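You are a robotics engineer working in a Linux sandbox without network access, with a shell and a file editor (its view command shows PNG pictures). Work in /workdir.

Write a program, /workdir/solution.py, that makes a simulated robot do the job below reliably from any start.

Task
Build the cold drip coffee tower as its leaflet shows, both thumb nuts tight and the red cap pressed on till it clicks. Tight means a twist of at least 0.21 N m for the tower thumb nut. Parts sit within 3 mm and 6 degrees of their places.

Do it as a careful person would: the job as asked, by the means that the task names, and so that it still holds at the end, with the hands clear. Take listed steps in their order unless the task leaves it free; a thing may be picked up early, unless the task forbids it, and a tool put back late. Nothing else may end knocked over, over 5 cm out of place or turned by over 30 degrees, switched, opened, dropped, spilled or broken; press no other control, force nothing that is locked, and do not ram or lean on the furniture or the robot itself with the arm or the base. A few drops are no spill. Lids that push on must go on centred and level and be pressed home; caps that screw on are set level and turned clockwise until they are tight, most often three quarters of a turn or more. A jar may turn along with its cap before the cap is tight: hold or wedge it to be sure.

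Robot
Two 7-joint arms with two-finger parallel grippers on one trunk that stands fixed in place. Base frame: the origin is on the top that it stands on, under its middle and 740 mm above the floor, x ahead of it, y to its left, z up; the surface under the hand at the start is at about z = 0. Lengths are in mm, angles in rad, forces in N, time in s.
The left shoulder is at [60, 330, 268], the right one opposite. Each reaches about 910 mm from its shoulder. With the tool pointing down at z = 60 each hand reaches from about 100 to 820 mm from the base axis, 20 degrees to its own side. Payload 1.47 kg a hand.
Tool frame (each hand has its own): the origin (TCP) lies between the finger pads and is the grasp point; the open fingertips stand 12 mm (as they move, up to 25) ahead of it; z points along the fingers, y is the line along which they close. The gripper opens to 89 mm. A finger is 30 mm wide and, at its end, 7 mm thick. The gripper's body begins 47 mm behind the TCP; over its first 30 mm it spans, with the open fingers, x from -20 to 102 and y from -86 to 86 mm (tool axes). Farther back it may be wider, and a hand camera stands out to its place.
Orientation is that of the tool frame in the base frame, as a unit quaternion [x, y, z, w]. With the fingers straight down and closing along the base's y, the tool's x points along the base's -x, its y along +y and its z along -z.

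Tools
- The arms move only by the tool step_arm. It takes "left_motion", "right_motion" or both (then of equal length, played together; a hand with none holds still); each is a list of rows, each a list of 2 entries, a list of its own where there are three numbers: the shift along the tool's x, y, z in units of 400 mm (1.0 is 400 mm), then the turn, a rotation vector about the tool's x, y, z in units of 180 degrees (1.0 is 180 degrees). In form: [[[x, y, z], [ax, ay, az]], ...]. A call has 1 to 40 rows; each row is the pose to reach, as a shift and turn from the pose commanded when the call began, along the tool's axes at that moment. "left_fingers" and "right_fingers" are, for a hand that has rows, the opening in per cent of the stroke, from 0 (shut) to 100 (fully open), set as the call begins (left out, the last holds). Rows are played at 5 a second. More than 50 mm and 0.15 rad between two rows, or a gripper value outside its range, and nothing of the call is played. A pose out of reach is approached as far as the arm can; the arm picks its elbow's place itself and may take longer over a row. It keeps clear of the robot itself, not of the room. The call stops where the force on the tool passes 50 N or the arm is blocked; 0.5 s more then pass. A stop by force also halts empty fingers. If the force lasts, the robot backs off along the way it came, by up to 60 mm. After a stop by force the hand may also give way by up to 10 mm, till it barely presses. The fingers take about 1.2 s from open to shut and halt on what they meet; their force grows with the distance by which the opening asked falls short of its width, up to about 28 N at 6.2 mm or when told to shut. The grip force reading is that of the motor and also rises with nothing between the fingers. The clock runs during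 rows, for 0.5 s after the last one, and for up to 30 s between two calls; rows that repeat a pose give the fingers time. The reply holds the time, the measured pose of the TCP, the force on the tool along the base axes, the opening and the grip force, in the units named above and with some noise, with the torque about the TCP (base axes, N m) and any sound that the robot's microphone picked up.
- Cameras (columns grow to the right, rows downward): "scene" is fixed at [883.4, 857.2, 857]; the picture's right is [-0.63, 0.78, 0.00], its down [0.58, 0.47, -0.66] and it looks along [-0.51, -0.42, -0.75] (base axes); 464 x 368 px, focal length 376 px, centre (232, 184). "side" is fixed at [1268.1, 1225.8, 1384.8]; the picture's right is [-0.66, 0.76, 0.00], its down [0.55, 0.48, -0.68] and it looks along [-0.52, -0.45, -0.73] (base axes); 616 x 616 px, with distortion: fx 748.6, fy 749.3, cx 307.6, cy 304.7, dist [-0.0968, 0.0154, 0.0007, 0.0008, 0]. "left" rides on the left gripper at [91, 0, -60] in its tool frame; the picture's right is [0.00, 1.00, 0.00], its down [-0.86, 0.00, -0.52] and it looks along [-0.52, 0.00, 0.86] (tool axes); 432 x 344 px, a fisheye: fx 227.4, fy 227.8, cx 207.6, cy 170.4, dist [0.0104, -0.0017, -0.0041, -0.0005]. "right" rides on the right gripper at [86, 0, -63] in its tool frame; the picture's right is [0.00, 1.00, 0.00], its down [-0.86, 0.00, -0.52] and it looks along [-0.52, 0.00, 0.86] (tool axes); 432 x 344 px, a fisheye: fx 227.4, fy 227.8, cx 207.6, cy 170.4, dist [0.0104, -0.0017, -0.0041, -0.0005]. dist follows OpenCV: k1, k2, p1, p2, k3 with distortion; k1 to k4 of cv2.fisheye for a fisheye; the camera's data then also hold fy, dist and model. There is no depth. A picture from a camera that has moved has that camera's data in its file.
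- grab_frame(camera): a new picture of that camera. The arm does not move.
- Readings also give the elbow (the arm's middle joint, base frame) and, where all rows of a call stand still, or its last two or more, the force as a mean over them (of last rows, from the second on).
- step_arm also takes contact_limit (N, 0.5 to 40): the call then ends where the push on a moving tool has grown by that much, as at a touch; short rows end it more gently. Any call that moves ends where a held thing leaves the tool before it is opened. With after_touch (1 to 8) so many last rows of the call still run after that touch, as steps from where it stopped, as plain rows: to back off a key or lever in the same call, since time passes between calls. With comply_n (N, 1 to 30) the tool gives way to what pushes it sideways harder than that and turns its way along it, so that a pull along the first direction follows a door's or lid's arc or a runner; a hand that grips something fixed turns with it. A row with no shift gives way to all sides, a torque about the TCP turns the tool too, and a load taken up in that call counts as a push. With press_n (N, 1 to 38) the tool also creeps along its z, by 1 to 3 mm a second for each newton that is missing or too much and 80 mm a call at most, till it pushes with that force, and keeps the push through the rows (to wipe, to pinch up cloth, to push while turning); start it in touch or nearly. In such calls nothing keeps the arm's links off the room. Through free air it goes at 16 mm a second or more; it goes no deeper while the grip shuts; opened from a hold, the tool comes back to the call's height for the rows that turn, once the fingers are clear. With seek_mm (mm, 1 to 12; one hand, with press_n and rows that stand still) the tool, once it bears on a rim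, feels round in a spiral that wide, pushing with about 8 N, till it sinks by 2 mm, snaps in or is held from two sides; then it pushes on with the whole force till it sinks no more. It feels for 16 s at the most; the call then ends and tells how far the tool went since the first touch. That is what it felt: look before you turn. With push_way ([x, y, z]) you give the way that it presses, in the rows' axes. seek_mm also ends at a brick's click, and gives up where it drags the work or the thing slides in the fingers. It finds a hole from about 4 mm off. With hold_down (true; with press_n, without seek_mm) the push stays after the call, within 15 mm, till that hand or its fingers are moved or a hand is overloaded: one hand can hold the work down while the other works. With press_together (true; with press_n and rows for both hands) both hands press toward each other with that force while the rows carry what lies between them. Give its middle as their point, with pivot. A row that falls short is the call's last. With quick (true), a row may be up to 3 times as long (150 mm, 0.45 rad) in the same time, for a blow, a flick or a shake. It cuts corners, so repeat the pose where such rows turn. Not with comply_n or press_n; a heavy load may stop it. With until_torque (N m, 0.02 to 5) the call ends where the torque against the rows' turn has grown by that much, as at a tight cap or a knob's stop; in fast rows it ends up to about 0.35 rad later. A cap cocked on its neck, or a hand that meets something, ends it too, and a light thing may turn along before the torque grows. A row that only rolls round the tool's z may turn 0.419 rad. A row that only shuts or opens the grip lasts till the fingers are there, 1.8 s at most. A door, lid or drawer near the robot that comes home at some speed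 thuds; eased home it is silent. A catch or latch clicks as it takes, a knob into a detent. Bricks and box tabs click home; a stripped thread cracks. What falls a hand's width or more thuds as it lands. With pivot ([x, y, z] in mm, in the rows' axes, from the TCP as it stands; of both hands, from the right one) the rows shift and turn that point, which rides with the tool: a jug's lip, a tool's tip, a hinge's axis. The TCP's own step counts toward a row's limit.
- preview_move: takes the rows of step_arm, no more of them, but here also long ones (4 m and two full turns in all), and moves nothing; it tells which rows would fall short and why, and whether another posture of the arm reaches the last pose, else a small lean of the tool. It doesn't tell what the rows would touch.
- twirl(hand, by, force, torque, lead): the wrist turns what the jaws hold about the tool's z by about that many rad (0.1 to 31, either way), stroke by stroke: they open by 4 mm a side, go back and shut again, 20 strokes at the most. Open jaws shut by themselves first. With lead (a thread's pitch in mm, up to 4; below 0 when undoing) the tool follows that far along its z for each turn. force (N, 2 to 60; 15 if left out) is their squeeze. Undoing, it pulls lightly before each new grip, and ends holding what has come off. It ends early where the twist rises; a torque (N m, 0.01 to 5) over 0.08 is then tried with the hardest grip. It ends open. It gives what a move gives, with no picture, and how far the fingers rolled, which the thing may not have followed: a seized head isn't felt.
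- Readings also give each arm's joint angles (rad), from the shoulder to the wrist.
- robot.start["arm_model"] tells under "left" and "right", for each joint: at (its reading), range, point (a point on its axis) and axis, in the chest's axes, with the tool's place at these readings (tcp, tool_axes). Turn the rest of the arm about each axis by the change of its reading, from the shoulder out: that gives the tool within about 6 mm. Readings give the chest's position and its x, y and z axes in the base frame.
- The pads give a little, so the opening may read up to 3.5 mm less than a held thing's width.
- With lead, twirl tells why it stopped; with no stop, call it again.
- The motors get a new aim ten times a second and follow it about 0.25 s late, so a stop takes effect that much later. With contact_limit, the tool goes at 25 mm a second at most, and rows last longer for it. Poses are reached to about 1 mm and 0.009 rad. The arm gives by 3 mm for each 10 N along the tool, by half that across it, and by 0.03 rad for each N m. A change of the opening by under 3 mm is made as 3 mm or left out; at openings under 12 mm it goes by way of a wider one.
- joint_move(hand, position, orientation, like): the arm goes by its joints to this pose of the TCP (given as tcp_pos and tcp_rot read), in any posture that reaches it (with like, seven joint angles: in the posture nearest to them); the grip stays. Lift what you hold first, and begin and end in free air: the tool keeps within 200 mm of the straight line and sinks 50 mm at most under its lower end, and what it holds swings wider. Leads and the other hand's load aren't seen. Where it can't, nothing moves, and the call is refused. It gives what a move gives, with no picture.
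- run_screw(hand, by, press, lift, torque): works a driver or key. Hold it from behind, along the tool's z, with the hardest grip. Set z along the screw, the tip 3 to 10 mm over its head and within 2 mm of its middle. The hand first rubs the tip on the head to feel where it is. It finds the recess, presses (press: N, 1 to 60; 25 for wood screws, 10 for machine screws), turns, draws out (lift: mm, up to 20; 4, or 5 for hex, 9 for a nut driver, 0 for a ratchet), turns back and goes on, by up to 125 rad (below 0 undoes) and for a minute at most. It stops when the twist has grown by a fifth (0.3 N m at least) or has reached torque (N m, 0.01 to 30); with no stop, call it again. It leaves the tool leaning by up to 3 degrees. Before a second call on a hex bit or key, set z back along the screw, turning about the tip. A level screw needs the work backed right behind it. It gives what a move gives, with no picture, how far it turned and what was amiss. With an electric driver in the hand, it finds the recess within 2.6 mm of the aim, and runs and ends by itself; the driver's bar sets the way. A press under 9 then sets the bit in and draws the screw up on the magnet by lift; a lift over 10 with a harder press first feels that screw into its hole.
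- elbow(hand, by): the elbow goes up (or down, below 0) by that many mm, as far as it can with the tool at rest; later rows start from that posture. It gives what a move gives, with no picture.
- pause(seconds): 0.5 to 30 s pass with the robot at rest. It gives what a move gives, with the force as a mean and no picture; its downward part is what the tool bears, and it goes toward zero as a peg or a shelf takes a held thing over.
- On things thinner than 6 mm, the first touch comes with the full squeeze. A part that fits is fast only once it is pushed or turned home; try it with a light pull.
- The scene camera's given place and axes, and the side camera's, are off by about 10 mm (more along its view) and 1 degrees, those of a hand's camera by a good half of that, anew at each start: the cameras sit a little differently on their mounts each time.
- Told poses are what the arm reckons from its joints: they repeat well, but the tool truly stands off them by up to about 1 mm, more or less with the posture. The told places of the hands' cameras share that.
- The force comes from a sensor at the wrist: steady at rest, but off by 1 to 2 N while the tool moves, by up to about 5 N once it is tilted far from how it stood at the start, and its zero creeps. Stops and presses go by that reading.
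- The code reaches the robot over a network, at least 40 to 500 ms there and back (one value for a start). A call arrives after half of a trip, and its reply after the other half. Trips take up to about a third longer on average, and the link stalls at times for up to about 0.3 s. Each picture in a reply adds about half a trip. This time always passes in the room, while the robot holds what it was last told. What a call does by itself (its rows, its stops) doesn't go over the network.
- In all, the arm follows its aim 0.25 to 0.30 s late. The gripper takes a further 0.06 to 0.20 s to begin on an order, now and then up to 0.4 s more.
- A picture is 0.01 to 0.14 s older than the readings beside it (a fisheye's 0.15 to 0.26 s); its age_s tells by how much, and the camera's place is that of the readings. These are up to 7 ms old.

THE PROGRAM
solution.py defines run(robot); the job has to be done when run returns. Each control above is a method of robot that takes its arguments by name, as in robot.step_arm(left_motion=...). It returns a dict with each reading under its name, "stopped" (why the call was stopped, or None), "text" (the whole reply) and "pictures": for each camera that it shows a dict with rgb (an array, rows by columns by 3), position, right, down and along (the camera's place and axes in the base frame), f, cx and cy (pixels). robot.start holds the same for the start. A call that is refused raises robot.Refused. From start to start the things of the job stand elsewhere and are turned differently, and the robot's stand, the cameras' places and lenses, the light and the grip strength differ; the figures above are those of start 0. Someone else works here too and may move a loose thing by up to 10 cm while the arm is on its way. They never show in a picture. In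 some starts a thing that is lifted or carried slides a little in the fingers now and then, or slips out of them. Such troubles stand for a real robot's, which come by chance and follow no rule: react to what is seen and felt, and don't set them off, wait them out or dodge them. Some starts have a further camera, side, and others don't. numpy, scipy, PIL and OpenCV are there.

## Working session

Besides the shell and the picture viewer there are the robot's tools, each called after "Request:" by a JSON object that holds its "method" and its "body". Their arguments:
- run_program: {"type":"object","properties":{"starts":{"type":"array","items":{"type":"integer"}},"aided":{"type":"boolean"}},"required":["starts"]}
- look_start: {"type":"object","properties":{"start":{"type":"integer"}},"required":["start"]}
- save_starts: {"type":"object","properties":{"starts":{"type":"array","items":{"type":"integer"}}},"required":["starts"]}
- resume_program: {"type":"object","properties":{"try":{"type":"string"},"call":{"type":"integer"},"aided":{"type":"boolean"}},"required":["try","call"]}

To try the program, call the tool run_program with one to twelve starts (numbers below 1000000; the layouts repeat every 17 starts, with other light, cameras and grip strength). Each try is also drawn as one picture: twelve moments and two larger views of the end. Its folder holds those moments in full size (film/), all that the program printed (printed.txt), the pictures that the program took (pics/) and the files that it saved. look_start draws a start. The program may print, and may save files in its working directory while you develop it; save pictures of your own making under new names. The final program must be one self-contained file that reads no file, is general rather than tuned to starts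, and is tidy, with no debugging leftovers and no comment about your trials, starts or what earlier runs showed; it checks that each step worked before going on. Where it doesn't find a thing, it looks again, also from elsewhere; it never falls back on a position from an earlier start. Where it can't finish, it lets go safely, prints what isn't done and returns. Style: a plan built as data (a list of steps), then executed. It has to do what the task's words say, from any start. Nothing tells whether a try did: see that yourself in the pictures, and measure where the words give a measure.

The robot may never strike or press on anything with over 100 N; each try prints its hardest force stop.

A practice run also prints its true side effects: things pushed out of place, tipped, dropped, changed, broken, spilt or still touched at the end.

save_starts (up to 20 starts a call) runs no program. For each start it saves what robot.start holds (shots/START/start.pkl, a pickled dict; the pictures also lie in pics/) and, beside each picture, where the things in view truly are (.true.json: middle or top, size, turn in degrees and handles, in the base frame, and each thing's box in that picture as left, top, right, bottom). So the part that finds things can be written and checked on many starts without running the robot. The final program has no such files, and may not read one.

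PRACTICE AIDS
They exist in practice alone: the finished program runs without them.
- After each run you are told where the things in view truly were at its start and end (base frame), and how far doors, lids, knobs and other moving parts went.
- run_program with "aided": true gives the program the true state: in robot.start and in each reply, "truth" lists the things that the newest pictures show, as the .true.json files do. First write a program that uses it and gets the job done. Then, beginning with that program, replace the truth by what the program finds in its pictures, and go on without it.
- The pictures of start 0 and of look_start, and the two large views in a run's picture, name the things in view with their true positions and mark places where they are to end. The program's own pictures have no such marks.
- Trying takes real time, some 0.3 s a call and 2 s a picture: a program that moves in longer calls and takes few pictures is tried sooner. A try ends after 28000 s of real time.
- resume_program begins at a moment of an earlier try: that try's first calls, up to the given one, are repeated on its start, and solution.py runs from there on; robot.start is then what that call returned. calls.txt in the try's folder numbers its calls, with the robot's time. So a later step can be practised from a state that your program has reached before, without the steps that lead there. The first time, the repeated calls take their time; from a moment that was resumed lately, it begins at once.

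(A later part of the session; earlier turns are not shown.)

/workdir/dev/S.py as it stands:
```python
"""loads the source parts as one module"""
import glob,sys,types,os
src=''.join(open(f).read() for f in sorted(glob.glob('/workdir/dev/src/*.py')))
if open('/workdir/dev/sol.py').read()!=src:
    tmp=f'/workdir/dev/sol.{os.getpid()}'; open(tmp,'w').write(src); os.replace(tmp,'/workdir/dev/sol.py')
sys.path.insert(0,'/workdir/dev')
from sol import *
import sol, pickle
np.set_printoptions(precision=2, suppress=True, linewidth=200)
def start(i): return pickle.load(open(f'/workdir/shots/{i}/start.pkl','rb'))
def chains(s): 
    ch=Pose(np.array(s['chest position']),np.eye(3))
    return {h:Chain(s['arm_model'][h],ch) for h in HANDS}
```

```bash
cd /workdir && cat dev/src/40_space.py dev/src/50_arm.py
```

```text
# ---------------------------------------------------------------- free space and paths

FAR = 60.0
LINK_MARGIN = 18.0
OWN_MARGIN = 30.0
TRAVEL_MARGIN = 18.0
LEEWAY = 5.0
JOINT_COST = np.array([1.0, 1.2, 0.8, 0.8, 0.6, 0.6, 0.25])


def block(x, y, z0, z1, radius=0.0, half=(0.0, 0.0), yaw=0.0, skin=0.0, bore=0.0):
    """An upright box with rounded corners: a cylinder if it has no sides, a ball if it is all skin."""
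    return [x, y, np.cos(yaw), np.sin(yaw), *half, radius, z0, z1, skin, radius - bore if bore else 1e4]


def ball_blocks(balls, extra=0.0):
    return [block(x, y, z, z, skin=r + extra) for x, y, z, r in balls]


def thing_balls(thing):
    """Balls that cover a part, in its own axes."""
    balls = []
    for x, z0, z1, _, radius in thing.shape.tubes:
        layers = int(np.ceil((z1 - z0) / 12))
        half = (z1 - z0) / layers / 2
        for z in z0 + half * (2 * np.arange(layers) + 1):
            if radius < 16:
                balls.append((x, 0, z, np.hypot(radius, half)))
            else:
                balls += [(*([x, 0, z] + (radius - 7) * heading(a)), 10) for a in np.arange(10) * np.pi / 5]
    return np.array(balls + [(*np.mean(box, 0), 14) for box in thing.shape.boxes])


def laden_balls(opening, part, hold):
    """Balls of a hand and of the part that it holds, in tool axes."""
    held = thing_balls(part)
    return np.vstack([hand_balls(opening), np.column_stack([hold(held[:, :3]), held[:, 3]])])


def thing_blocks(thing):
    pose = thing.pose
    if pose.tilt > 0.1:
        balls = thing_balls(thing)
        return ball_blocks(np.column_stack([pose(balls[:, :3]), balls[:, 3]]), -2)
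    z = pose.p[2]
    blocks = [block(*pose([x, 0, 0])[:2], z + z0, z + z1, radius, bore=bore)
              for x, z0, z1, bore, radius in thing.shape.tubes]
    return blocks + [block(*pose(np.add(low, high) / 2)[:2], z + low[2], z + high[2], 0, np.subtract(high, low)[:2] / 2,
                           pose.yaw) for low, high in thing.shape.boxes]


def distances(points, blocks):
    x, y, cos, sin, half_u, half_v, radius, z0, z1, skin, wall = blocks.T
    dx, dy, z = points[..., :1] - x, points[..., 1:2] - y, points[..., 2:3]
    u, v = np.abs(dx * cos + dy * sin) - half_u, np.abs(dy * cos - dx * sin) - half_v
    side = np.hypot(np.maximum(u, 0), np.maximum(v, 0)) + np.minimum(np.maximum(u, v), 0) - radius
    side, height = np.maximum(side, -side - wall), np.maximum(z - z1, z0 - z)
    return np.hypot(np.maximum(side, 0), np.maximum(height, 0)) + np.minimum(np.maximum(side, height), 0) - skin


def gaps(balls, blocks):
    """For each set of balls, its least distance from the blocks (FAR at most)."""
    balls, blocks = np.asarray(balls, np.float32), np.asarray(blocks, np.float32).reshape(-1, 11)
    middle = balls[..., :3].mean(-2, keepdims=True)
    extent = (np.linalg.norm(balls[..., :3] - middle, axis=-1) + balls[..., 3]).max(-1)
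    near = (distances(middle, blocks)[:, 0] < extent[:, None] + FAR).any(0)
    return (distances(balls, blocks[near]) - balls[..., 3:]).min((-2, -1), initial=FAR)


def hand_gaps(poses, balls, blocks):
    return gaps([np.column_stack([pose(balls[:, :3]), balls[:, 3]]) for pose in poses], blocks)


class Space:
    """The joint angles at which one arm is clear of the blocks and of itself; close: the hand may touch the blocks."""

    def __init__(self, chain, hand, blocks, close=False):
        bare, load = np.split(hand, [len(hand_balls(0))])
        self.bulk = np.vstack([bare[bare[:, 3] > 6], load - [0, 0, 0, OWN_MARGIN - 12]])
        self.chain, self.hand, self.close = chain, self.bulk if close else np.vstack([self.bulk, hand]), close
        x, y, z = chain.shoulder
        self.blocks, self.leeway = np.array(blocks), LEEWAY
        self.column = np.array([block(x, y, 0, 25, 66), block(x, y, 25, z, 52)])

    def spare(self, q):
        """By how many mm each posture is clear beyond the margins."""
        links, hand = self.chain.balls(np.atleast_2d(q), self.hand)
        inner, outer = links[:, :10], np.concatenate([links[:, -4:], hand[:, :len(self.bulk)]], 1)
        apart = np.linalg.norm(inner[:, :, None, :3] - outer[:, None, :, :3], axis=-1)
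        own = np.minimum((apart - inner[:, :, None, 3] - outer[:, None, :, 3]).min((1, 2)), gaps(outer, self.column))
        spare = np.minimum(gaps(links[:, 2:], self.blocks) - LINK_MARGIN, own - OWN_MARGIN)
        return spare if self.close else np.minimum(spare, gaps(hand[:, len(self.bulk):], self.blocks) - TRAVEL_MARGIN)

    def admits(self, q):
        return (self.spare(q) > -self.leeway) & (self.chain.slack(q) > 0)

    def track(self, q, poses):
        """The postures along a run of tool poses, as far as the arm can follow it and stays clear."""
        postures = self.chain.follow(q, poses)
        return postures[np.cumprod(self.admits(postures)) > 0] if len(postures) else postures

    def swivel(self, a, b, pose):
        """Small steps from one posture to another with the tool at rest, or None."""
        count = int(np.abs(b - a) @ JOINT_COST / 0.35) + 1
        way = [a]
        for left in range(count, 0, -1):
            way += list(self.track(way[-1] + (b - way[-1]) / left, [pose]))
        steps = np.abs(np.diff(way, axis=0)) @ JOINT_COST
        return way if len(way) > count and steps.max() < 0.6 and np.abs(way)[:, 1].min() > PLUMB else None

    def passes(self, a, b, floor=0.0):
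        count = int(np.abs(b - a) @ [600, 600, 400, 500, 300, 300, 110] / 22) + 4
        q = np.linspace(a, b, count)
        return all(self.spare(q[k::4]).min() >= floor for k in (2, 0, 1, 3))

    def path(self, start, goal, tries=500):
        """Waypoints from start to goal: two trees are grown until they meet, then corners are cut."""
        floor = min(self.spare([start, goal]).min() - 1, 0)
        if self.passes(start, goal, floor):
            return [start, goal]
        dice = np.random.default_rng(0)
        trees = [[start]], [[goal]]
        for attempt in range(tries):
            near, far = trees[attempt % 2], trees[1 - attempt % 2]
            aim = start + dice.random() * (goal - start) + dice.normal(size=7) * dice.uniform(0.2, 1.0)
            stem = min(near, key=lambda way: np.abs(way[-1] - aim) @ JOINT_COST)
            step = aim - stem[-1]
            node = stem[-1] + step * min(1, dice.uniform(0.2, 1.2) / np.linalg.norm(step))
            if self.chain.slack(node) < 0 or self.spare(node)[0] < 0 or not self.passes(stem[-1], node, floor):
                continue
            near.append(stem + [node])
            other = min(far, key=lambda way: np.abs(way[-1] - node) @ JOINT_COST)
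            if self.passes(node, other[-1], floor):
                way = near[-1] + other[::-1]
                return self.shortened(way[::-1] if attempt % 2 else way, floor)
        return None

    def shortened(self, way, floor):
        for _ in range(3):
            k = 1
            while k < len(way) - 1:
                before, after = way[k - 1], way[k + 1]
                if self.passes(before, after, floor):
                    del way[k]
                    continue
                nearer = (2 * way[k] + before + after) / 4
                if self.spare(nearer)[0] > 0 and self.passes(before, nearer, floor) and self.passes(nearer, after, floor):
                    way[k] = nearer
                k += 1
        return way


# ---------------------------------------------------------------- the arms

class Link:
    """The robot's controls, its latest readings and what it has heard."""

    def __init__(self, robot):
        self.robot, self.reading, self.heard = robot, robot.start, ""

    def call(self, control, **arguments):
        try:
            reply = getattr(self.robot, control)(**arguments)
        except self.robot.Refused as refusal:
            raise Trouble(f"{control} was refused: {refusal}") from refusal
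        if "left_tcp_pos" in reply:
            self.reading = reply
        self.heard += str(reply.get("heard", ""))
        return reply

    @property
    def clicked(self):
        return "snap" in self.heard or "click" in self.heard


class Arm:
    """One arm. aim: the tool's commanded pose. load: the part that it holds. hold: that part's pose in tool axes."""

    def __init__(self, link, side):
        start = link.robot.start
        self.link, self.side = link, side
        self.mount = Mount(*[self.tool.inv() @ told_pose(start["pictures"][side])] * 2)
        self.chain = Chain(start["arm_model"][side], Pose(np.array(start["chest position"], float)))
        self.aim, self.rest, self.before = self.tool, self.q, self.q
        self.load, self.hold, self.width = None, None, 0.0
        self.views, self.still = [], True
        self.shunned = []

    def read(self, name):
        return np.array(self.link.reading[f"{self.side}_{name}"], float)

    @property
    def q(self):
        return self.read("joint angles")

    @property
    def tool(self):
        return Pose(self.read("tcp_pos"), Rotation.from_quat(self.read("tcp_rot")).as_matrix())

    @property
    def opening(self):
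        return float(self.read("opening"))

    @property
    def holding(self):
        return self.opening > 0.6 * self.width

    def grip(self, part):
        """Notes that the fingers have shut on a part."""
        self.load, self.hold, self.width = part, self.tool.inv() @ part.pose, self.opening

    def reach(self, point):
        return np.linalg.norm((point - self.chain.shoulder)[..., :2], axis=-1)

    def bearing(self, point):
        return angle_about(UP, heading(0), point - self.chain.shoulder)

    def shuns(self, postures):
        """Which of the postures are like one in which a move has failed."""
        return np.any([np.zeros(len(postures))] + [self.chain.apart(postures, bad) < 50 for bad in self.shunned], 0)

    def hand(self):
        """Balls of the hand and of what it holds, in tool axes."""
        return laden_balls(self.opening, self.load, self.hold) if self.load else hand_balls(self.opening)

    def order(self, control, aim, **arguments):
        """Gives a control that takes the tool to a new aim; tells why it stopped short, or None."""
        self.before = self.q
        reply = self.link.call(control, **arguments)
        stopped = reply["stopped"] or next((f"blocked, {line}" for line in reply if "leant on" in line), None)
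        self.aim = self.tool if stopped or np.linalg.norm(self.tool.p - aim.p) > 3 else aim
        self.still = False
        if self.load:
            self.load.pose = self.tool @ self.hold
            if stopped and "left the tool" in stopped:
                self.width = np.inf
            if not self.holding:
                raise Slip(f"the {self.load.kind} slipped out of the fingers")
        return stopped

    def glide_through(self, poses, opening=None, **options):
        """Moves the tool through poses, five a second; tells why it stopped short, or None."""
        start, shift = self.aim, poses[-1].p - self.aim.p
        ways = [start.inv() @ pose for pose in poses]
        options[f"{self.side}_motion"] = [[list(way.p / 400), list(turn_of(way.R) / np.pi)] for way in ways]
        if opening is not None:
            options[f"{self.side}_fingers"] = float(np.clip(100 * opening / WIDEST, 0, 100))
        stopped = self.order("step_arm", poses[-1], **options)
        if stopped and "row's line" in stopped:
            self.aim = start.toward(poses[-1], (self.tool.p - start.p) @ shift / max(shift @ shift, 1e-6))
        return stopped

    def glide(self, goal, step=30.0, rest=0, **options):
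        """Moves the tool along a straight line and rests there for some rows."""
        step = max(step, np.linalg.norm(goal.p - self.aim.p) / (38 - rest))
        stopped = self.glide_through(stepped([self.aim, goal], step) + [goal] * rest, **options)
        self.still = rest > 0 and not stopped
        return stopped

    def expect(self, goal, stopped):
        if stopped or np.linalg.norm(self.tool.p - goal.p) > 6:
            self.shunned.append(self.q)
            if "blocked" in (stopped or ""):
                back = self.before - self.q
                self.take_posture(self.q + back * 0.2 / max(np.abs(back).max(), 0.2))
            raise Trouble(f"the {self.side} hand did not get where it was sent ({stopped or 'out of reach'})")

    def move(self, goal, **options):
        """A glide that is to meet nothing."""
        self.expect(goal, self.glide(goal, **options))

    def tour(self, poses):
        """Goes through poses, which are to meet nothing."""
        for first in range(0, len(poses), 22):
            rows = poses[first:first + 22]
            self.expect(rows[-1], self.glide_through(rows))

    def fingers(self, opening):
        self.glide(self.aim, opening=opening, rest=2 + int(abs(opening - self.opening) / 14))

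    def take_posture(self, q):
        pose = self.chain.pose(q)
        return self.order("joint_move", pose, hand=self.side, position=list(pose.p), like=list(q),
                          orientation=list(Rotation.from_matrix(pose.R).as_quat()))

    def swing(self, way):
        """Follows waypoints of joint angles in short legs; tells whether the arm kept to them."""
        for a, b in zip(way, way[1:]):
            legs = int(np.abs(b - a) @ JOINT_COST / 1.2) + 1
            for q in np.linspace(a, b, legs + 1)[1:]:
                self.expect(self.chain.pose(q), self.take_posture(q))
                if self.chain.apart(self.q, q) > 30:
                    return False
        return not way or abs(self.q[0] - way[-1][0]) < 0.35

    def look(self):
        """A picture, once the hand has been still for long enough."""
        if not self.still:
            self.link.call("pause", seconds=0.5)
            self.still = True
        picture = self.link.call("grab_frame", camera=self.side)["pictures"][self.side]
        return View(picture, self.mount, self.tool, self.opening)
```

```bash
cd /workdir && cat dev/src/55_bench.py dev/src/60_scout.py
```

```text
# ---------------------------------------------------------------- the bench: where things are and how a hand gets there

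LOOSE_TOP = 92.0
WALL_TRIM = 35.0
CARRY_STEP = 16.0
TRUNK = [block(0, 0, 0, 60, 55), block(-35, 0, 60, 135, 10, (70, 45))] + [
    block(22 - 0.245 * z, 0, z, z, skin=32) for z in range(140, 1000, 30)]
UNSEEN_ROOM = [block(1280, 0, 0, 280, half=(1000, 3000)), block(-1190, 0, 0, 2000, half=(1000, 3000))]


def level(height):
    return [block(0, 0, -100, height, half=(3000, 3000))]


def headroom(poses, hand, blocks):
    """How far a hand has to rise from each pose to be free to travel over blocks that stand on the table."""
    rises = np.full(len(poses), 315.0)
    for less in (160, 80, 40, 20, 10, 5):
        free = hand_gaps([pose.raised(dz - less) for pose, dz in zip(poses, rises)], hand, blocks) > TRAVEL_MARGIN + 2
        rises -= less * free
    return rises


def awkwardness(swivels):
    """A posture is easiest with the wrist in the arm's plane, and nearly as easy with the wrist turned right over."""
    return np.minimum(0.5 * np.abs(swivels), 0.3 + 0.5 * (np.pi - np.abs(swivels)))


@dataclass(frozen=True)
class Approach:
    """A way straight down to a goal of the tool, from one posture to another."""
    cost: float
    goal: Pose
    top: np.ndarray
    bottom: np.ndarray


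class Bench:
    """What stands on the table, and the two arms, of which one works while the other rests."""

    def __init__(self, robot):
        self.link = Link(robot)
        self.arms = [Arm(self.link, side) for side in HANDS]
        self.top, self.room = None, UNSEEN_ROOM
        self.loose, self.tower, self.furniture = [], [], []
        self.missing = BOLD_PARTS + FINE_PARTS

    @property
    def things(self):
        return self.tower + self.loose + self.furniture

    @property
    def base(self):
        return self.tower[0]

    def other(self, arm):
        return self.arms[arm is self.arms[0]]

    def handiest(self, point):
        """The arms, the one for which a point is neither near nor far first."""
        return sorted(self.arms, key=lambda arm: abs(arm.reach(point) - 420))

    def floor_space(self, points):
        """How far points of the table top are from its edges and from the robot's feet."""
        feet = [TRUNK[0]] + [block(*arm.chain.shoulder[:2], 0, 25, 66) for arm in self.arms]
        tall = np.array([self.top, *feet]) + 1e4 * (np.eye(11)[8] - np.eye(11)[7])
        room = distances(points, tall)
        return np.minimum(-room[..., 0], room[..., 1:].min(-1))

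    def besides(self, *parts):
        return [thing for thing in self.things if thing not in parts]

    def clutter(self, without=()):
        return [each for thing in self.besides(*without) for each in thing_blocks(thing)]

    def blocks(self, arm, without=()):
        """All that an arm is to keep clear of, but for the table."""
        other = self.other(arm)
        x, y, z = other.chain.shoulder
        links, hand = other.chain.balls(other.rest[None], hand_balls(WIDEST))
        blocks = TRUNK + self.room + [block(x, y, 0, z, 64)] + self.clutter([arm.load, *without])
        return blocks + ball_blocks(links[0], 15) + ball_blocks(hand[0][hand[0, :, 3] > 6], 25)

    def air(self, arm, hand):
        """The space in which an arm travels fast: over the height of the loose parts, wherever these may be."""
        return Space(arm.chain, hand, self.blocks(arm) + level(LOOSE_TOP))

    def rise(self, arm):
        dz, = headroom([arm.aim], arm.hand(), self.clutter([arm.load]) + level(LOOSE_TOP))
        if dz:
            arm.glide(arm.aim.raised(dz), step=CARRY_STEP if arm.load else 30)

    def make_way(self, arm):
        """Takes the other arm to its place of rest."""
        other = self.other(arm)
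        if other.chain.apart(other.q, other.rest) > 20:
            self.swing(other, other.rest)

    def travel(self, arm, q):
        self.make_way(arm)
        self.swing(arm, q)

    def swing(self, arm, q):
        self.rise(arm)
        air = self.air(arm, arm.hand())
        arm.shunned.append(q)
        for _ in range(3):
            way = air.path(arm.q, q)
            if way is None:
                break
            if arm.swing(way):
                arm.shunned.pop()
                return
        raise Trouble(f"there is no free path for the {arm.side} arm")

    def posture(self, arm, pose):
        """The easiest free posture for a pose in free air, or None."""
        postures, swivels = arm.chain.solve(pose)
        if not len(postures):
            return None
        free = self.air(arm, arm.hand()).spare(postures) > 3
        costs = 2 * awkwardness(swivels) + 0.3 * np.abs(postures - arm.q) @ JOINT_COST + 0.1 / (arm.chain.slack(postures) + 0.1)
        return postures[free][costs[free].argmin()] if free.any() else None

    def park(self, arm):
        """Picks the arm's place of rest, as far out to its own side as there is room, and takes it there."""
        outward = np.sign(arm.chain.shoulder[1])
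        for bearing in outward * np.arange(1.0, -0.1, -0.2):
            spot = arm.chain.shoulder + 380 * heading(bearing) + 200 * UP
            q = self.posture(arm, Pose(spot, fingers_down(bearing)))
            if q is not None:
                self.swing(arm, q)
                break
        arm.rest = arm.q

    def approaches(self, arm, goals, bare, laden, part):
        """Ways to come straight down from free air to one of the goals (tool poses), the best first.

        bare: the hand's balls near the goal, where it may touch the part. laden: those with what it carries.
        """
        chain, blocks, air = arm.chain, self.blocks(arm, [part]), self.air(arm, laden)
        numbers = [k for k, gap in enumerate(hand_gaps(goals, bare, level(0))) if gap > 1 and len(chain.solve(goals[k].raised(30))[0])]
        if not numbers:
            return []
        options = []
        for number, dz in zip(numbers, headroom([goals[k] for k in numbers], laden, self.clutter([arm.load]) + level(LOOSE_TOP))):
            gap = hand_gaps([goals[number].raised(z) for z in np.arange(0, dz + 12, 12)], bare, blocks).min()
            tops, swivels = chain.solve(goals[number].raised(dz))
            if gap > 2 and len(tops):
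                options += [(q, number, dz, 8 / gap + awkwardness(swivel))
                            for q, swivel, spare in zip(tops, swivels, air.spare(tops)) if spare > -4]
        if not options:
            return []
        tops, numbers, rises, costs = (np.array(column) for column in zip(*options))
        places, axes = (np.array([getattr(goals[k], name) for k in numbers]) for name in "pR")
        near, q, fine, checked = Space(chain, bare, blocks + level(0), close=True), tops, ~arm.shuns(tops), [tops]
        for share in np.linspace(1, 0, 7)[1:]:
            q, there = chain.pursue(q, places + np.outer(share * (rises + 4) - 4, UP), axes)
            fine &= there & ~arm.shuns(q)
            checked.append(q)
        spare, slack = (np.min([measure(each) for each in checked[::3]], 0) for measure in (near.spare, chain.slack))
        costs += 0.15 / (np.maximum(slack, 0) + 0.06) + 6 / (np.maximum(spare, -4) + 7)
        fine &= (spare > -4) & (slack > 0.02)
        return [Approach(costs[k], goals[numbers[k]], tops[k], q[k]) for k in np.argsort(costs) if fine[k]]

    def roll_room(self, arm, q, goal, hand, part):
        """How far a hand can roll back and forth about a goal at a part, from a posture."""
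        blocks, rooms = self.blocks(arm, [part]), []
        for side in (-1, 1):
            poses = [goal @ upright(0, 0, 0, side * angle) for angle in np.arange(8) * 0.2]
            reached = len(Space(arm.chain, hand, blocks, close=True).track(q, poses))
            rooms.append(0.2 * max(np.cumprod(hand_gaps(poses, hand, blocks) > 2)[:reached].sum() - 1, 0))
        return rooms

    def lanes(self, arm, first, last, hand, part):
        """Runs of tool poses that carry a part between two postures: short, low and far from the table's edge first."""
        start, end = arm.chain.pose(first), arm.chain.pose(last)
        sweep = wrap(arm.bearing(end.p) - arm.bearing(start.p))
        rolled = sweep + last[6] - first[6]
        twist = rolled + wrap(angle_about(UP, start.R[:, 1], end.R[:, 1]) - rolled)
        untwisted = Pose(end.p, spin(UP, -twist) @ end.R)
        unknown = level(LOOSE_TOP if self.missing else 16)
        shares = np.linspace(0, 1, 8 + int(np.linalg.norm(end.p - start.p) / 25))
        found = []
        for bulge in (0, -70, -140, 70, 150):
            reaches = np.interp(shares, [0, 1], [arm.reach(start.p), arm.reach(end.p)]) + bulge * np.sin(np.pi * shares)
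            poses = [Pose(arm.chain.shoulder * FLAT + reach * heading(arm.bearing(start.p) + share * sweep),
                          spin(UP, share * twist) @ start.toward(untwisted, share).R) for share, reach in zip(shares, reaches)]
            heights = headroom([pose.raised(60) for pose in poses], hand, self.clutter([part]) + unknown) + 60
            heights[[0, -1]] = np.maximum(heights[[0, -1]], [start.p[2], end.p[2]])
            heights = np.max([heights, np.r_[heights[1:], 0], np.r_[0, heights[:-1]]], 0)
            heights = np.minimum(np.maximum.accumulate(heights), np.maximum.accumulate(heights[::-1])[::-1])
            places = np.array([pose.p for pose in poses])
            length = 100 + np.linalg.norm(np.diff(places, axis=0), axis=1).sum()
            risk = length * np.mean(heights + 3 * np.maximum(150 - self.floor_space(places), 0))
            found.append((risk, [pose.raised(z) for pose, z in zip(poses, heights)]))
        return [stepped([start, *poses, end], CARRY_STEP) for _, poses in sorted(found, key=lambda lane: lane[0])]

    def haul(self, arm, first, last, drop, hand, part, leeway=LEEWAY):
        """How to carry a part between two postures: tool poses, postures that swivel the elbow, more poses; or None.

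        Any other posture will do for the last one if the tool can go down by drop from there.
        """
        space = Space(arm.chain, hand, self.blocks(arm, [part]) + level(0), close=True)
        space.leeway = max(leeway, 1 - space.spare(first)[0])
        fixtures, end = self.blocks(arm, self.things), arm.chain.pose(last)
        descent = stepped([end, end.raised(-drop)], 30)
        for poses in self.lanes(arm, first, last, hand, part):
            if hand_gaps(poses, hand, fixtures).min() < 3:
                continue
            out = space.track(first, poses + descent)
            if len(out) == len(poses + descent) and not arm.shuns(out[len(poses):]).any():
                return poses, [], []
            out, back = out[:len(poses)], space.track(last, poses[::-1])[::-1]
            skipped = len(poses) - len(back)
            meetings = sorted(range(skipped, len(out)), key=lambda k: np.abs(out[k] - back[k - skipped]) @ JOINT_COST)
            for k in meetings[:12:4]:
                swivel = space.swivel(out[k], back[k - skipped], poses[k])
                if swivel:
                    return poses[:k + 1], swivel, poses[k + 1:]
        return None


# ---------------------------------------------------------------- looking for the parts

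SURVEY_SPOTS = {"right": (400, -200), "left": (400, 380)}
SURVEY_HEIGHT = 420.0
FOUND, FAINT, GONE = 0.38, 0.22, -0.3    # scores of a thing's outline on a chart
BORNE_OUT = 0.28                         # agreement of a thing's edges with a picture
FRAME = ("base", "shelf", "sleeve", "nut")


class Scout:
    """Finds the table, the leaflet and the parts, and keeps the bench's record of them true."""

    def __init__(self, bench):
        self.bench, self.last_seen = bench, {}

    def look_round(self, arm, spot, height, count):
        """Pictures all round from over a spot."""
        bearing = arm.bearing(np.array([*spot, 0]))
        yaws = bearing - np.sign(arm.q[6] + 1e-9) * np.linspace(-np.pi, np.pi, 2 * count + 1)[1::2]
        views = []
        for yaw in yaws:
            q = self.bench.posture(arm, Pose(np.array([*spot, height]), fingers_down(yaw)))
            if q is not None:
                self.bench.travel(arm, q)
                if arm.opening < WIDEST - 1:
                    arm.fingers(WIDEST)
                views.append(arm.look())
        return views

    def survey(self):
        bench = self.bench
        for arm in bench.arms[::-1]:
            arm.views = self.look_round(arm, SURVEY_SPOTS[arm.side], SURVEY_HEIGHT, 4)
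            arm.rest = arm.q
            if not arm.views:
                raise Trouble(f"the {arm.side} hand has no room to look round")
            arm.mount.paint = table_paint(arm.views)
            place_camera(arm.views)
        views = bench.arms[0].views + bench.arms[1].views
        self.find_room(Chart(views, (300, 300), 1000, 8))
        for kinds, cell in ((BOLD_PARTS, 5), (BOLD_PARTS + FINE_PARTS, 3.5)):
            chart = Chart(views, bench.top[:2], 770, cell)
            for thing in bench.things:
                chart.explain(thing)
            self.identify(chart, kinds)
            for arm in bench.arms[::-1]:
                calibrate(arm.views, bench.tower + bench.loose, (5, 3, 2, 1.5))
        for arm in bench.arms[::-1]:
            bench.park(arm)

    def find_room(self, chart):
        """The table top, the wall along its back edge and the leaflet's easel."""
        bench = self.bench
        bare = cv2.morphologyEx(np.uint8(chart.bare), cv2.MORPH_OPEN, np.ones((4, 4)))
        count, labels, stats, _ = cv2.connectedComponentsWithStats(cv2.morphologyEx(bare, cv2.MORPH_CLOSE, np.ones((7, 7))))
        if count < 2:
            raise Trouble("the table top was not seen")
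        cells = chart.ground[labels == 1 + stats[1:, cv2.CC_STAT_AREA].argmax()]
        centre, sides, degrees = cv2.minAreaRect(np.float32(cells[:, :2]))
        along = np.pi / 2 + wrap(np.radians(degrees) - np.pi / 2 * (sides[0] > sides[1]), np.pi)
        table = upright(*centre, 0, along)
        bench.top = block(*centre, 0, 0, half=(max(sides) / 2, min(sides) / 2), yaw=along)
        bench.room = [block(*table([0, min(sides) / 2 + 1000 - WALL_TRIM, 0])[:2], 0, 2000, half=(3000, 1000), yaw=along)]
        easels = [upright(0, 0, 0, along + skew) for skew in np.radians(np.arange(-21, 22, 3))]
        score, leaflet = max(chart.search("leaflet", easels, bench.floor_space(chart.ground) > 0, 3),
                             key=lambda trial: trial[0], default=(0, None))
        if score > 0.25:
            bench.furniture.append(leaflet)

    def identify(self, chart, kinds, fallen=False):
        """Searches a chart for those of these kinds that are missing."""
        bench = self.bench
        allowed = bench.floor_space(chart.ground) > 0
        for kind in kinds:
            if kind not in bench.missing:
                continue
            trials = [trial for poses in stances(kind, fallen)
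                      for trial in chart.search(kind, poses, allowed, 5 if COLOURS[kind] is BRASS else 2)]
            for score, thing in sorted(trials, key=lambda trial: -trial[0]):
                if score > FOUND and score + 0.05 > self.rival_score(chart, thing):
                    chart.explain(thing)
                    bench.missing.remove(kind)
                    (bench.tower if kind == "base" else bench.loose).append(thing)
                    break

    def rival_score(self, chart, thing):
        """How well another missing part of the same colour fits at a thing's place."""
        rivals = {kind for kind in self.bench.missing if kind != thing.kind and COLOURS[kind] is COLOURS[thing.kind] is BRASS}
        return max((chart.match(Thing(kind, upright(*thing.pose.p[:2])), chart.layers(kind), 10)[0] for kind in rivals), default=0)

    def forget(self, part):
        if part in self.bench.loose:
            self.bench.loose.remove(part)
            self.bench.missing.append(part.kind)
            self.last_seen[part.kind] = part.pose.p * FLAT

    def take_stock(self, views, centre, reach, wanted=None):
        """Drops the loose parts that the pictures show to be gone (or the wanted one, unless it shows); gives their chart."""
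        bench = self.bench
        chart = Chart(views, centre, reach, reach / 100)
        for thing in bench.tower + bench.furniture:
            chart.explain(thing)
        for part in [part for part in bench.loose if np.abs(part.pose.p[:2] - centre[:2]).max() < reach]:
            score, pose = chart.match(part, chart.layers(part.kind), 8)
            if score < (GONE if part is not wanted else FOUND if part.pose.tilt < 0.5 else FAINT):
                self.forget(part)
            elif part is wanted:
                part.pose = pose
        for part in bench.loose:
            chart.explain(part)
        return chart

    def look_over(self, spot, height):
        """Pictures all round from as nearly over a spot as an arm gets."""
        for arm in self.bench.handiest(spot):
            away = (spot - arm.chain.shoulder) * FLAT
            post = arm.chain.shoulder + unit(away) * np.clip(np.linalg.norm(away), 280, 600)
            views = self.look_round(arm, post[:2], height, 3)
            if len(views) > 1:
                return views
        return []

    def hunt(self, kind):
        """Looks for a missing part, first where it was last seen and then all over the table."""
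        bench, wanted = self.bench, self.bench.missing.count(kind)
        x, y, cos, sin, length, depth = bench.top[:6]
        spots = [upright(x, y, 0, np.arctan2(sin, cos))([u * length, v * depth, 0])
                 for v in (-0.45, 0.3) for u in (-0.15, 0.25, -0.6, 0.6)]
        if kind in self.last_seen:
            near = self.last_seen[kind]
            spots = [near] + sorted(spots, key=lambda spot: np.linalg.norm(spot - near))
        for spot in spots:
            views = self.look_over(spot, 300) or self.look_over(spot, SURVEY_HEIGHT)
            if views:
                chart, known = self.take_stock(views, spot, 330), list(bench.loose)
                self.identify(chart, BOLD_PARTS + FINE_PARTS, fallen=True)
                for part in bench.loose[len(known):]:
                    self.examine(part, views)
            if bench.missing.count(kind) < wanted:
                return

    def examine(self, part, far_views):
        """Finds out from close by which way up a part rests."""
        middle, others = part.pose(np.vstack(pieces(part.kind))).mean(0) * FLAT, self.bench.besides(part)
        views = self.look_over(middle, 140) or self.look_over(middle, 200) or far_views
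        chart = Chart(views, middle, 150, 2)
        for thing in others:
            chart.explain(thing)
        layers, verdicts = chart.layers(part.kind), []
        for poses in stances(part.kind, fallen=True):
            matches = sorted((chart.match(Thing(part.kind, pose.shifted(middle)), layers, 30) for pose in poses),
                             key=lambda match: -match[0])
            for score, pose in matches[:4]:
                borne, pose = best_fit(views, part.kind, [pose], standing(Thing(part.kind, pose), 10), others, (6, 4, 2.5, 1.5))
                verdicts.append((borne + 0.5 * score + 0.02 * (pose.tilt < 0.1), score, pose))
        _, score, part.pose = max(verdicts, key=lambda verdict: verdict[0])
        if score < FAINT:
            self.forget(part)

    def measure(self, view, part, stray):
        """Fits a part on the table to one picture, from several places along the line of sight."""
        toward = unit((view.camera.p - part.pose.p) * FLAT)
        poses = [part.pose.shifted(by * toward) for by in (0, -4, 4)]
        _, part.pose = best_fit([view], part.kind, poses, standing(part, stray), self.bench.besides(part))

    def follow_tower(self, view):
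        """Measures the base anew, together with the frame that is built on it; all the tower's parts move along."""
        bench = self.bench
        seats = [bench.base.pose.inv() @ part.pose for part in bench.tower]
        shapes = [(part.shape if part.kind in FRAME else Shape(part.shape.tubes)).moved(*seat.p[::2])
                  for part, seat in zip(bench.tower, seats)]
        before, others = bench.base.pose, bench.besides(*bench.tower)

        def fitted(pose):
            whole = Thing("base", upright(*pose.p[:2], 0, pose.yaw), sum(shapes, Shape()))
            edges = fit([(view, whole)], {whole: np.array([3, 3, 0.5, 0, 0, 0.03])}, others, (6, 4, 2.5, 1.5, 1.5))
            return agreement(edges), whole.pose

        score, pose = fitted(before)
        if score < BORNE_OUT:
            chart = Chart([view], before.p, 280, 3)
            layers = chart.layers("base")
            matches = [chart.match(Thing("base", before @ upright(0, 0, 0, yaw)), layers, 120) for yaw in np.arange(-5, 6) / 10]
            score, pose = fitted(max(matches, key=lambda match: match[0])[1])
        if score >= BORNE_OUT:
            for part, seat in zip(bench.tower, seats):
                part.pose = upright(*pose(seat.p), pose.yaw + seat.yaw)
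        if np.linalg.norm(bench.base.pose.p - before.p) > 15:
            raise Trouble("the tower has moved")
```

```bash
cd /workdir && cat dev/rebuild.py dev/lg.py dev/st.py dev/fake.py; cat dev/par.sh; nproc; tail -30 runs/029_start189/notes.txt
```

```text
"""a Builder on the kinematic stand-in, with the state that a run had at a call"""
from fake import *
from st import looks
def rebuild(run,k):
    L,(V,M,log)=looks(run); d=[l for l in L if l['n']<=k][-1]; F=Fake(0); F.start=log[0][2]; F.ch=chains(F.start)
    r=[r for n,kw,r in log[:k+1] if 'left_tcp_pos' in r][-1]; F.q={h:np.array(r[h+'_joint angles']) for h in HANDS}; F.open={h:r[h+'_opening'] for h in HANDS}
    b=Builder(F); B=b.bench; B.link.call('pause',seconds=0)
    T=lambda key:[Thing(n,Pose(*p)) for n,p in d[key]]
    B.tower,B.loose,B.furniture,B.top,B.room,B.missing=T('tower'),T('loose'),T('furniture'),d['top'],d['room'],d['missing']
    for arm,a in zip(B.arms,d['arms']):
        arm.aim=arm.tool; arm.rest=a['rest']; arm.mount.pose=Pose(*a['mount']); arm.mount.paint=a['paint']
        if a['load'] is not None: arm.load=B.loose[a['load']]; arm.hold=Pose(*a['hold'])
    return F,b,B,b.hands
"""lg.py run from to : compact call log"""
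from viz import *
log=load_log(sys.argv[1]); a=int(sys.argv[2]) if len(sys.argv)>2 else 0; b=int(sys.argv[3]) if len(sys.argv)>3 else len(log)
np.set_printoptions(precision=1,suppress=True)
side='left'
for k,(n,kw,r) in enumerate(log):
    side=kw.get('hand') or ([h for h in HANDS if h+'_motion' in kw] or [side])[0]
    if not a<=k<=b: continue
    if 'refused' in r: print(k,n,'REFUSED',r['refused']); continue
    if n=='grab_frame': print(k,'pic',kw['camera']); continue
    if n=='start': continue
    o={x:(round(float(v),1) if np.isscalar(v) and not isinstance(v,str) else v) for x,v in kw.items() if 'motion' not in x and x not in('position','orientation','like','hand')}
    ex=''
    if n=='joint_move': ex=f"like {np.round(kw['like'],2).tolist()} got {r[side+'_joint angles']}"
    if n=='step_arm': m=kw[side+'_motion']; ex=f"{len(m)}x {np.array(m[-1][0])*400}"
    print(k,f"{r['time_s']:.0f}s",n[:5],side[0],ex,*[f'{x.replace(side+"_","")}={v}' for x,v in o.items()],'|',r[side+'_tcp_pos'],'F',r[side+'_contact_force'],'o',r[side+'_opening'],(r['stopped'] or '').replace('the force on the tool changed by as much as was asked','CONTACT').split('; the comm')[0],r.get('heard',''),*[x for x in r if 'leant' in x],np.round(r[side+'_joint angles'],2).tolist() if len(sys.argv)>4 and n!='joint_move' else '')
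"""state at a look: st(run, n) -> view, things"""
from viz import *
_c={}
def looks(run):
    if run not in _c:
        L=[]
        with open(glob.glob(f'/workdir/runs/{run}*/looks.pkl')[0],'rb') as f:
            try:
                while 1: L.append(pickle.load(f))
            except EOFError: pass
        _c.clear(); _c[run]=(L,log_views(run))
    return _c[run]
def state(run,k,which=-1):
    """the view of call k with the bench's state last dumped at or before it"""
    L,(V,M,log)=looks(run); d=[l for l in L if l['n']<=k][which]; v=[v for v in V if v.k==k][0]
    a=d['arms'][HANDS.index(v.hand)]; v.mount.pose=Pose(*a['mount']); v.mount.paint=a['paint']
    T=lambda key:[Thing(n,Pose(*p)) for n,p in d[key]]
    tower,loose=T('tower'),T('loose'); load=loose[a['load']] if a['load'] is not None else None
    if load: load.pose=v.pose@Pose(*a['hold'])
    return v,tower,loose,load,d
"""kinematic stand-in for the robot: checks planning on the recorded layouts"""
from S import *
import time
class Refused(Exception): pass
class Fake:
    Refused=Refused
    def __init__(s,i):
        s.start=start(i); s.ch=chains(s.start); s.q={h:np.array(s.start[h+'_joint angles']) for h in HANDS}; s.open={h:88.8 for h in HANDS}; s.t=0; s.worst=(99,''); s.jm=0; s.n=0; s.tight=False
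    def reply(s,stopped=None,text=''):
        r={'stopped':stopped,'text':text,'time_s':s.t}; s.n+=1
        for h in HANDS:
            p=s.ch[h].pose(s.q[h]); r|={h+'_tcp_pos':p.p,h+'_tcp_rot':Rotation.from_matrix(p.R).as_quat(),h+'_joint angles':s.q[h],h+'_opening':s.open[h],h+'_contact_force':np.zeros(3),h+'_gripper_force':0,h+'_moment':np.zeros(3)}
        return r
    def step_arm(s,**k):
        h=[h for h in HANDS if h+'_motion' in k][0]; p0=s.ch[h].pose(s.q[h]); rows=k[h+'_motion']; assert len(rows)<=40; assert np.linalg.norm(np.diff([[0,0,0]]+[r[0] for r in rows],axis=0),axis=1).max()*400<50
        Q=s.ch[h].follow(s.q[h],[p0@Pose(400*np.array(a),turn(np.pi*np.array(b))) for a,b in rows]); s.t+=.2*len(rows)+.8
        if len(Q)<len(rows) or s.ch[h].slack(Q).min()<-.06:
            a,b=rows[-1]; Q,_=s.ch[h].solve(p0@Pose(400*np.array(a),turn(np.pi*np.array(b)))); s.odd=getattr(s,'odd',0)+1
            if not len(Q): return s.reply('out of reach')
            Q=Q[[np.argmin(np.abs(Q-s.q[h]).sum(1))]]
        s.q[h]=Q[-1]
        if h+'_fingers' in k: s.open[h]=max(k[h+'_fingers']*.888,s.width if k[h+'_fingers']==0 else 0)
        if 'until_torque' in k: s.strokes+=1; s.tight=s.strokes>3
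        r=s.reply(); r['heard']='snap'*(s.open[h]==0); r[h+'_moment']=np.array([0,0,.3*(s.tight and 'until_torque' in k)]); return r
    def joint_move(s,hand,like,**k):
        like=np.array(like)
        if abs(like[1])<.05:
            d=(like[0]-s.q[hand][0])*(1-abs(like[1])/.05); q,ok=s.ch[hand].pursue((like+[-d,0,d,0,0,0,0])[None],*vars(s.ch[hand].pose(like)).values()); like=q[0]
        s.q[hand]=like; s.jm+=1; s.t+=2; return s.reply()
    def pause(s,seconds): s.t+=seconds; return s.reply()
    def twirl(s,**k): s.t+=150; return s.reply('the twist at the wrist rose')
def world(i,seed=None):
    d=pickle.load(open(f'/workdir/dev/lay/{i}.pkl','rb')); T=[Thing(k,upright(*p[:2],0,y)) for k,p,y in d['things']]
    return d['table'],Thing('leaflet',upright(*d['leaflet'][0][:2],0,d['leaflet'][1])),T
def simulate(i,seed=None,verbose=False):
    F=Fake(i); b=Builder(F); B=b.bench; (cx,cy,w,h,a),leaf,T=world(i); notes=[]
    for arm in B.arms[::-1]:
        arm.look=lambda:None; assert len(b.scout.look_round(arm,SURVEY_SPOTS[arm.side],420,4))==4; arm.rest=arm.q
    B.top=block(cx,cy,0,0,half=(w,h),yaw=a); B.room=[block(*upright(cx,cy,0,a)([0,h+1000-WALL_TRIM,0])[:2],0,2000,half=(3000,1000),yaw=a)]; B.furniture=[leaf]
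    B.tower=[t for t in T if t.kind=='base']; B.loose=[t for t in T if t.kind!='base']
    if seed is not None:
        R=np.random.default_rng(seed)
        for t in B.tower+B.loose:
            for _ in range(200):
                old=t.pose; t.pose=upright(*(old.p[:2]+R.normal(size=2)*(20 if t.kind=='base' else 40)),0,R.uniform(-3.2,3.2)); bl=thing_balls(t); P=np.column_stack([t.pose(bl[:,:3]),bl[:,3]])
                if gaps([P],[x for u in B.things if u is not t for x in thing_blocks(u)])[0]>22 and (B.floor_space(P[:,:3]*[1,1,0])-P[:,3]).min()>(25 if t.kind!='base' else 40): break
                t.pose=old
    for arm in B.arms[::-1]: B.park(arm)
    B.missing=[]
    H=b.hands; sol.fit=lambda *a,**k:[]; b.scout.measure=lambda *a:None; H.confirm=lambda *a:None; b.scout.follow_tower=lambda v:1; H.sight_load=lambda *a:1
    b.inspect=lambda arm,part,lows=0:(1,part.pose if part.kind!='nut' or not F.tight else upright(*part.pose.p[:2],196))
    H.lower=lambda arm,goal,level:(arm.move(goal),0)[1]
    take=H.take; carry=H.carry
    def tk(part,e): F.width=e.grasp.width; g=e.grasp.tool; notes.append(f"{'f'*int(e.above[5]<0)}{e.arm.side[0].upper()}{'' if abs(g.R[2,0])<.01 else f'{g.R[2,0]:+.1f}'}"); return take(part,e)
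    def cr(arm,*a):
        n=F.jm; carry(arm,*a)
        if F.jm>n: notes[-1]+=f's{F.jm-n}'
        if arm.q[5]<0: notes[-1]+='f'
    sc=H.screw; H.screw=lambda arm,nut,middle,way:(notes.append(f'{arm.side[0]}{sum(B.roll_room(arm,arm.q,middle,arm.hand(),nut)):.1f}'),sc(arm,nut,middle,way))[1]
    H.take=tk; H.carry=cr; out=[]; t0=time.time()
    for st in PLAN:
        notes.clear(); F.width=30*(st.action=='tighten'); F.strokes=0; F.tight=False
        try: getattr(b,st.action)(st); out.append(st.kind[:3]+':'+'>'.join(notes) if notes else st.action[:3])
        except Trouble as e:
            out.append(f'[[{st}: {e}]]')
            for arm in B.arms: arm.load=None; F.q[arm.side]=arm.rest; B.link.call('pause',seconds=0); arm.aim=arm.tool
            if st.action=='set':
                p=[p for p in B.loose if p.kind==st.kind][0]; B.loose.remove(p); p.pose=H.place_of(st); B.tower.append(p)
    print(i,seed,B.base.pose.p[:2].round(),' '.join(out),f'| sim {F.t:.0f}s {F.n} calls odd {getattr(F,"odd",0)} cpu {time.time()-t0:.0f}s',flush=True)
if __name__=='__main__':
    for a in sys.argv[1:]:
        a=int(a); simulate(a%17,a if a>16 else None)
#!/bin/bash
# par.sh script args... : splits the args over two processes
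export OMP_NUM_THREADS=1 OPENBLAS_NUM_THREADS=1 OPENCV_FOR_THREADS_NUM=1
s=$1; shift; a=("$@"); [ ${#a[@]} = 0 ] && a=($(seq 0 16)); h=$(( (${#a[@]}+1)/2 ))
python $s ${a[@]:0:h} > /tmp/o1.txt 2>&1 &
[ ${#a[@]} -gt 1 ] && python $s ${a[@]:h} > /tmp/o2.txt 2>&1 || : ; wait; cat /tmp/o1.txt; [ ${#a[@]} -gt 1 ] && cat /tmp/o2.txt
2
   67 confirm left err [ 0.8 -1.   0.5] true z 0.0 tilt 0
   73 carry left [ 0.2 -0.7 -0.1  2.6 -0.   1.3  1.5]
   75 sight_load 0.67 hold [  0.6 -28.9  26.7] tilt 0.5 err [-0.3  0.   0.6] true z 230.0 tilt 0
   75 sight place-base [-0.2  0.2  0. ] base err [-0.1 -0.2 -0.1] true z 0.0 tilt 0
   77 sight_load 0.66 hold [  0.6 -28.9  26.7] tilt 0.2 err [-0.5 -0.   1.4] true z 215.0 tilt 1
   77 sight place-base [0.1 0.4 0. ] base err [-0.3 -0.3 -0.1] true z 0.0 tilt 0
   79 lower -0.0 F [-0.4  0.   1.2]
   82 inspect shelf 0.51 seen-thought [ 0.3 -0.1  0.4] err [-0.  -0.4  0.4] true z 106.0 tilt 0
== 82 165s set the cup
   88 confirm left err [-0.2 -1.4  0.1] true z 0.0 tilt 0
   90 confirm left err [-0.1 -1.2 -0. ] true z 0.0 tilt 0
   95 carry left [ 0.9 -1.  -0.7  2.8 -0.6  1.3  1.4]
   97 sight_load 0.57 hold [-0.1  0.  55.5] tilt 0.5 err [-0.9 -1.9  0.9] true z 135.0 tilt 0
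   97 sight place-base [0. 0. 0.] base err [ 0.2 -0.9  0. ] true z 0.0 tilt 0
   99 sight_load 0.59 hold [-0.1  0.1 55.5] tilt 0.1 err [-0.3 -1.   0.9] true z 121.0 tilt 0
   99 sight place-base [0. 0. 0.] base err [-0.2 -0.8 -0. ] true z 0.0 tilt 0
   101 lower 0.3 F [-0.2  0.1  0.6]
   104 inspect cup 0.68 seen-thought [0.7 0.2 0.2] err [ 0.5 -0.6  0.2] true z 92.0 tilt 0
== 104 202s set the sieve
PRINT 104 set the sieve: no arm can set the sieve there
PRINT 104 set the sieve: no arm can set the sieve there
PRINT 104 set the sieve: no arm can set the sieve there
PRINT 104 set the sieve: no arm can set the sieve there
PRINT 104 set the sieve: no arm can set the sieve there
PRINT 104 set the sieve: no arm can set the sieve there
PRINT 104 set the sieve: no arm can set the sieve there
PRINT 104 set the sieve: no arm can set the sieve there
PRINT 104 GAVE UP set the sieve gave up after 8 tries
PRINT 104 Stopped: gave up after 8 tries.
PRINT 112 Not done: set the sieve; set the spreader; set the sleeve on one post; set the sleeve on the other post; set the shelf; set the nut on one post; tighten the nut on one post; set the nut on the other post; tighten the nut on the other post; set the jar; set the valve; set the lid; set the cap; press the cap
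```

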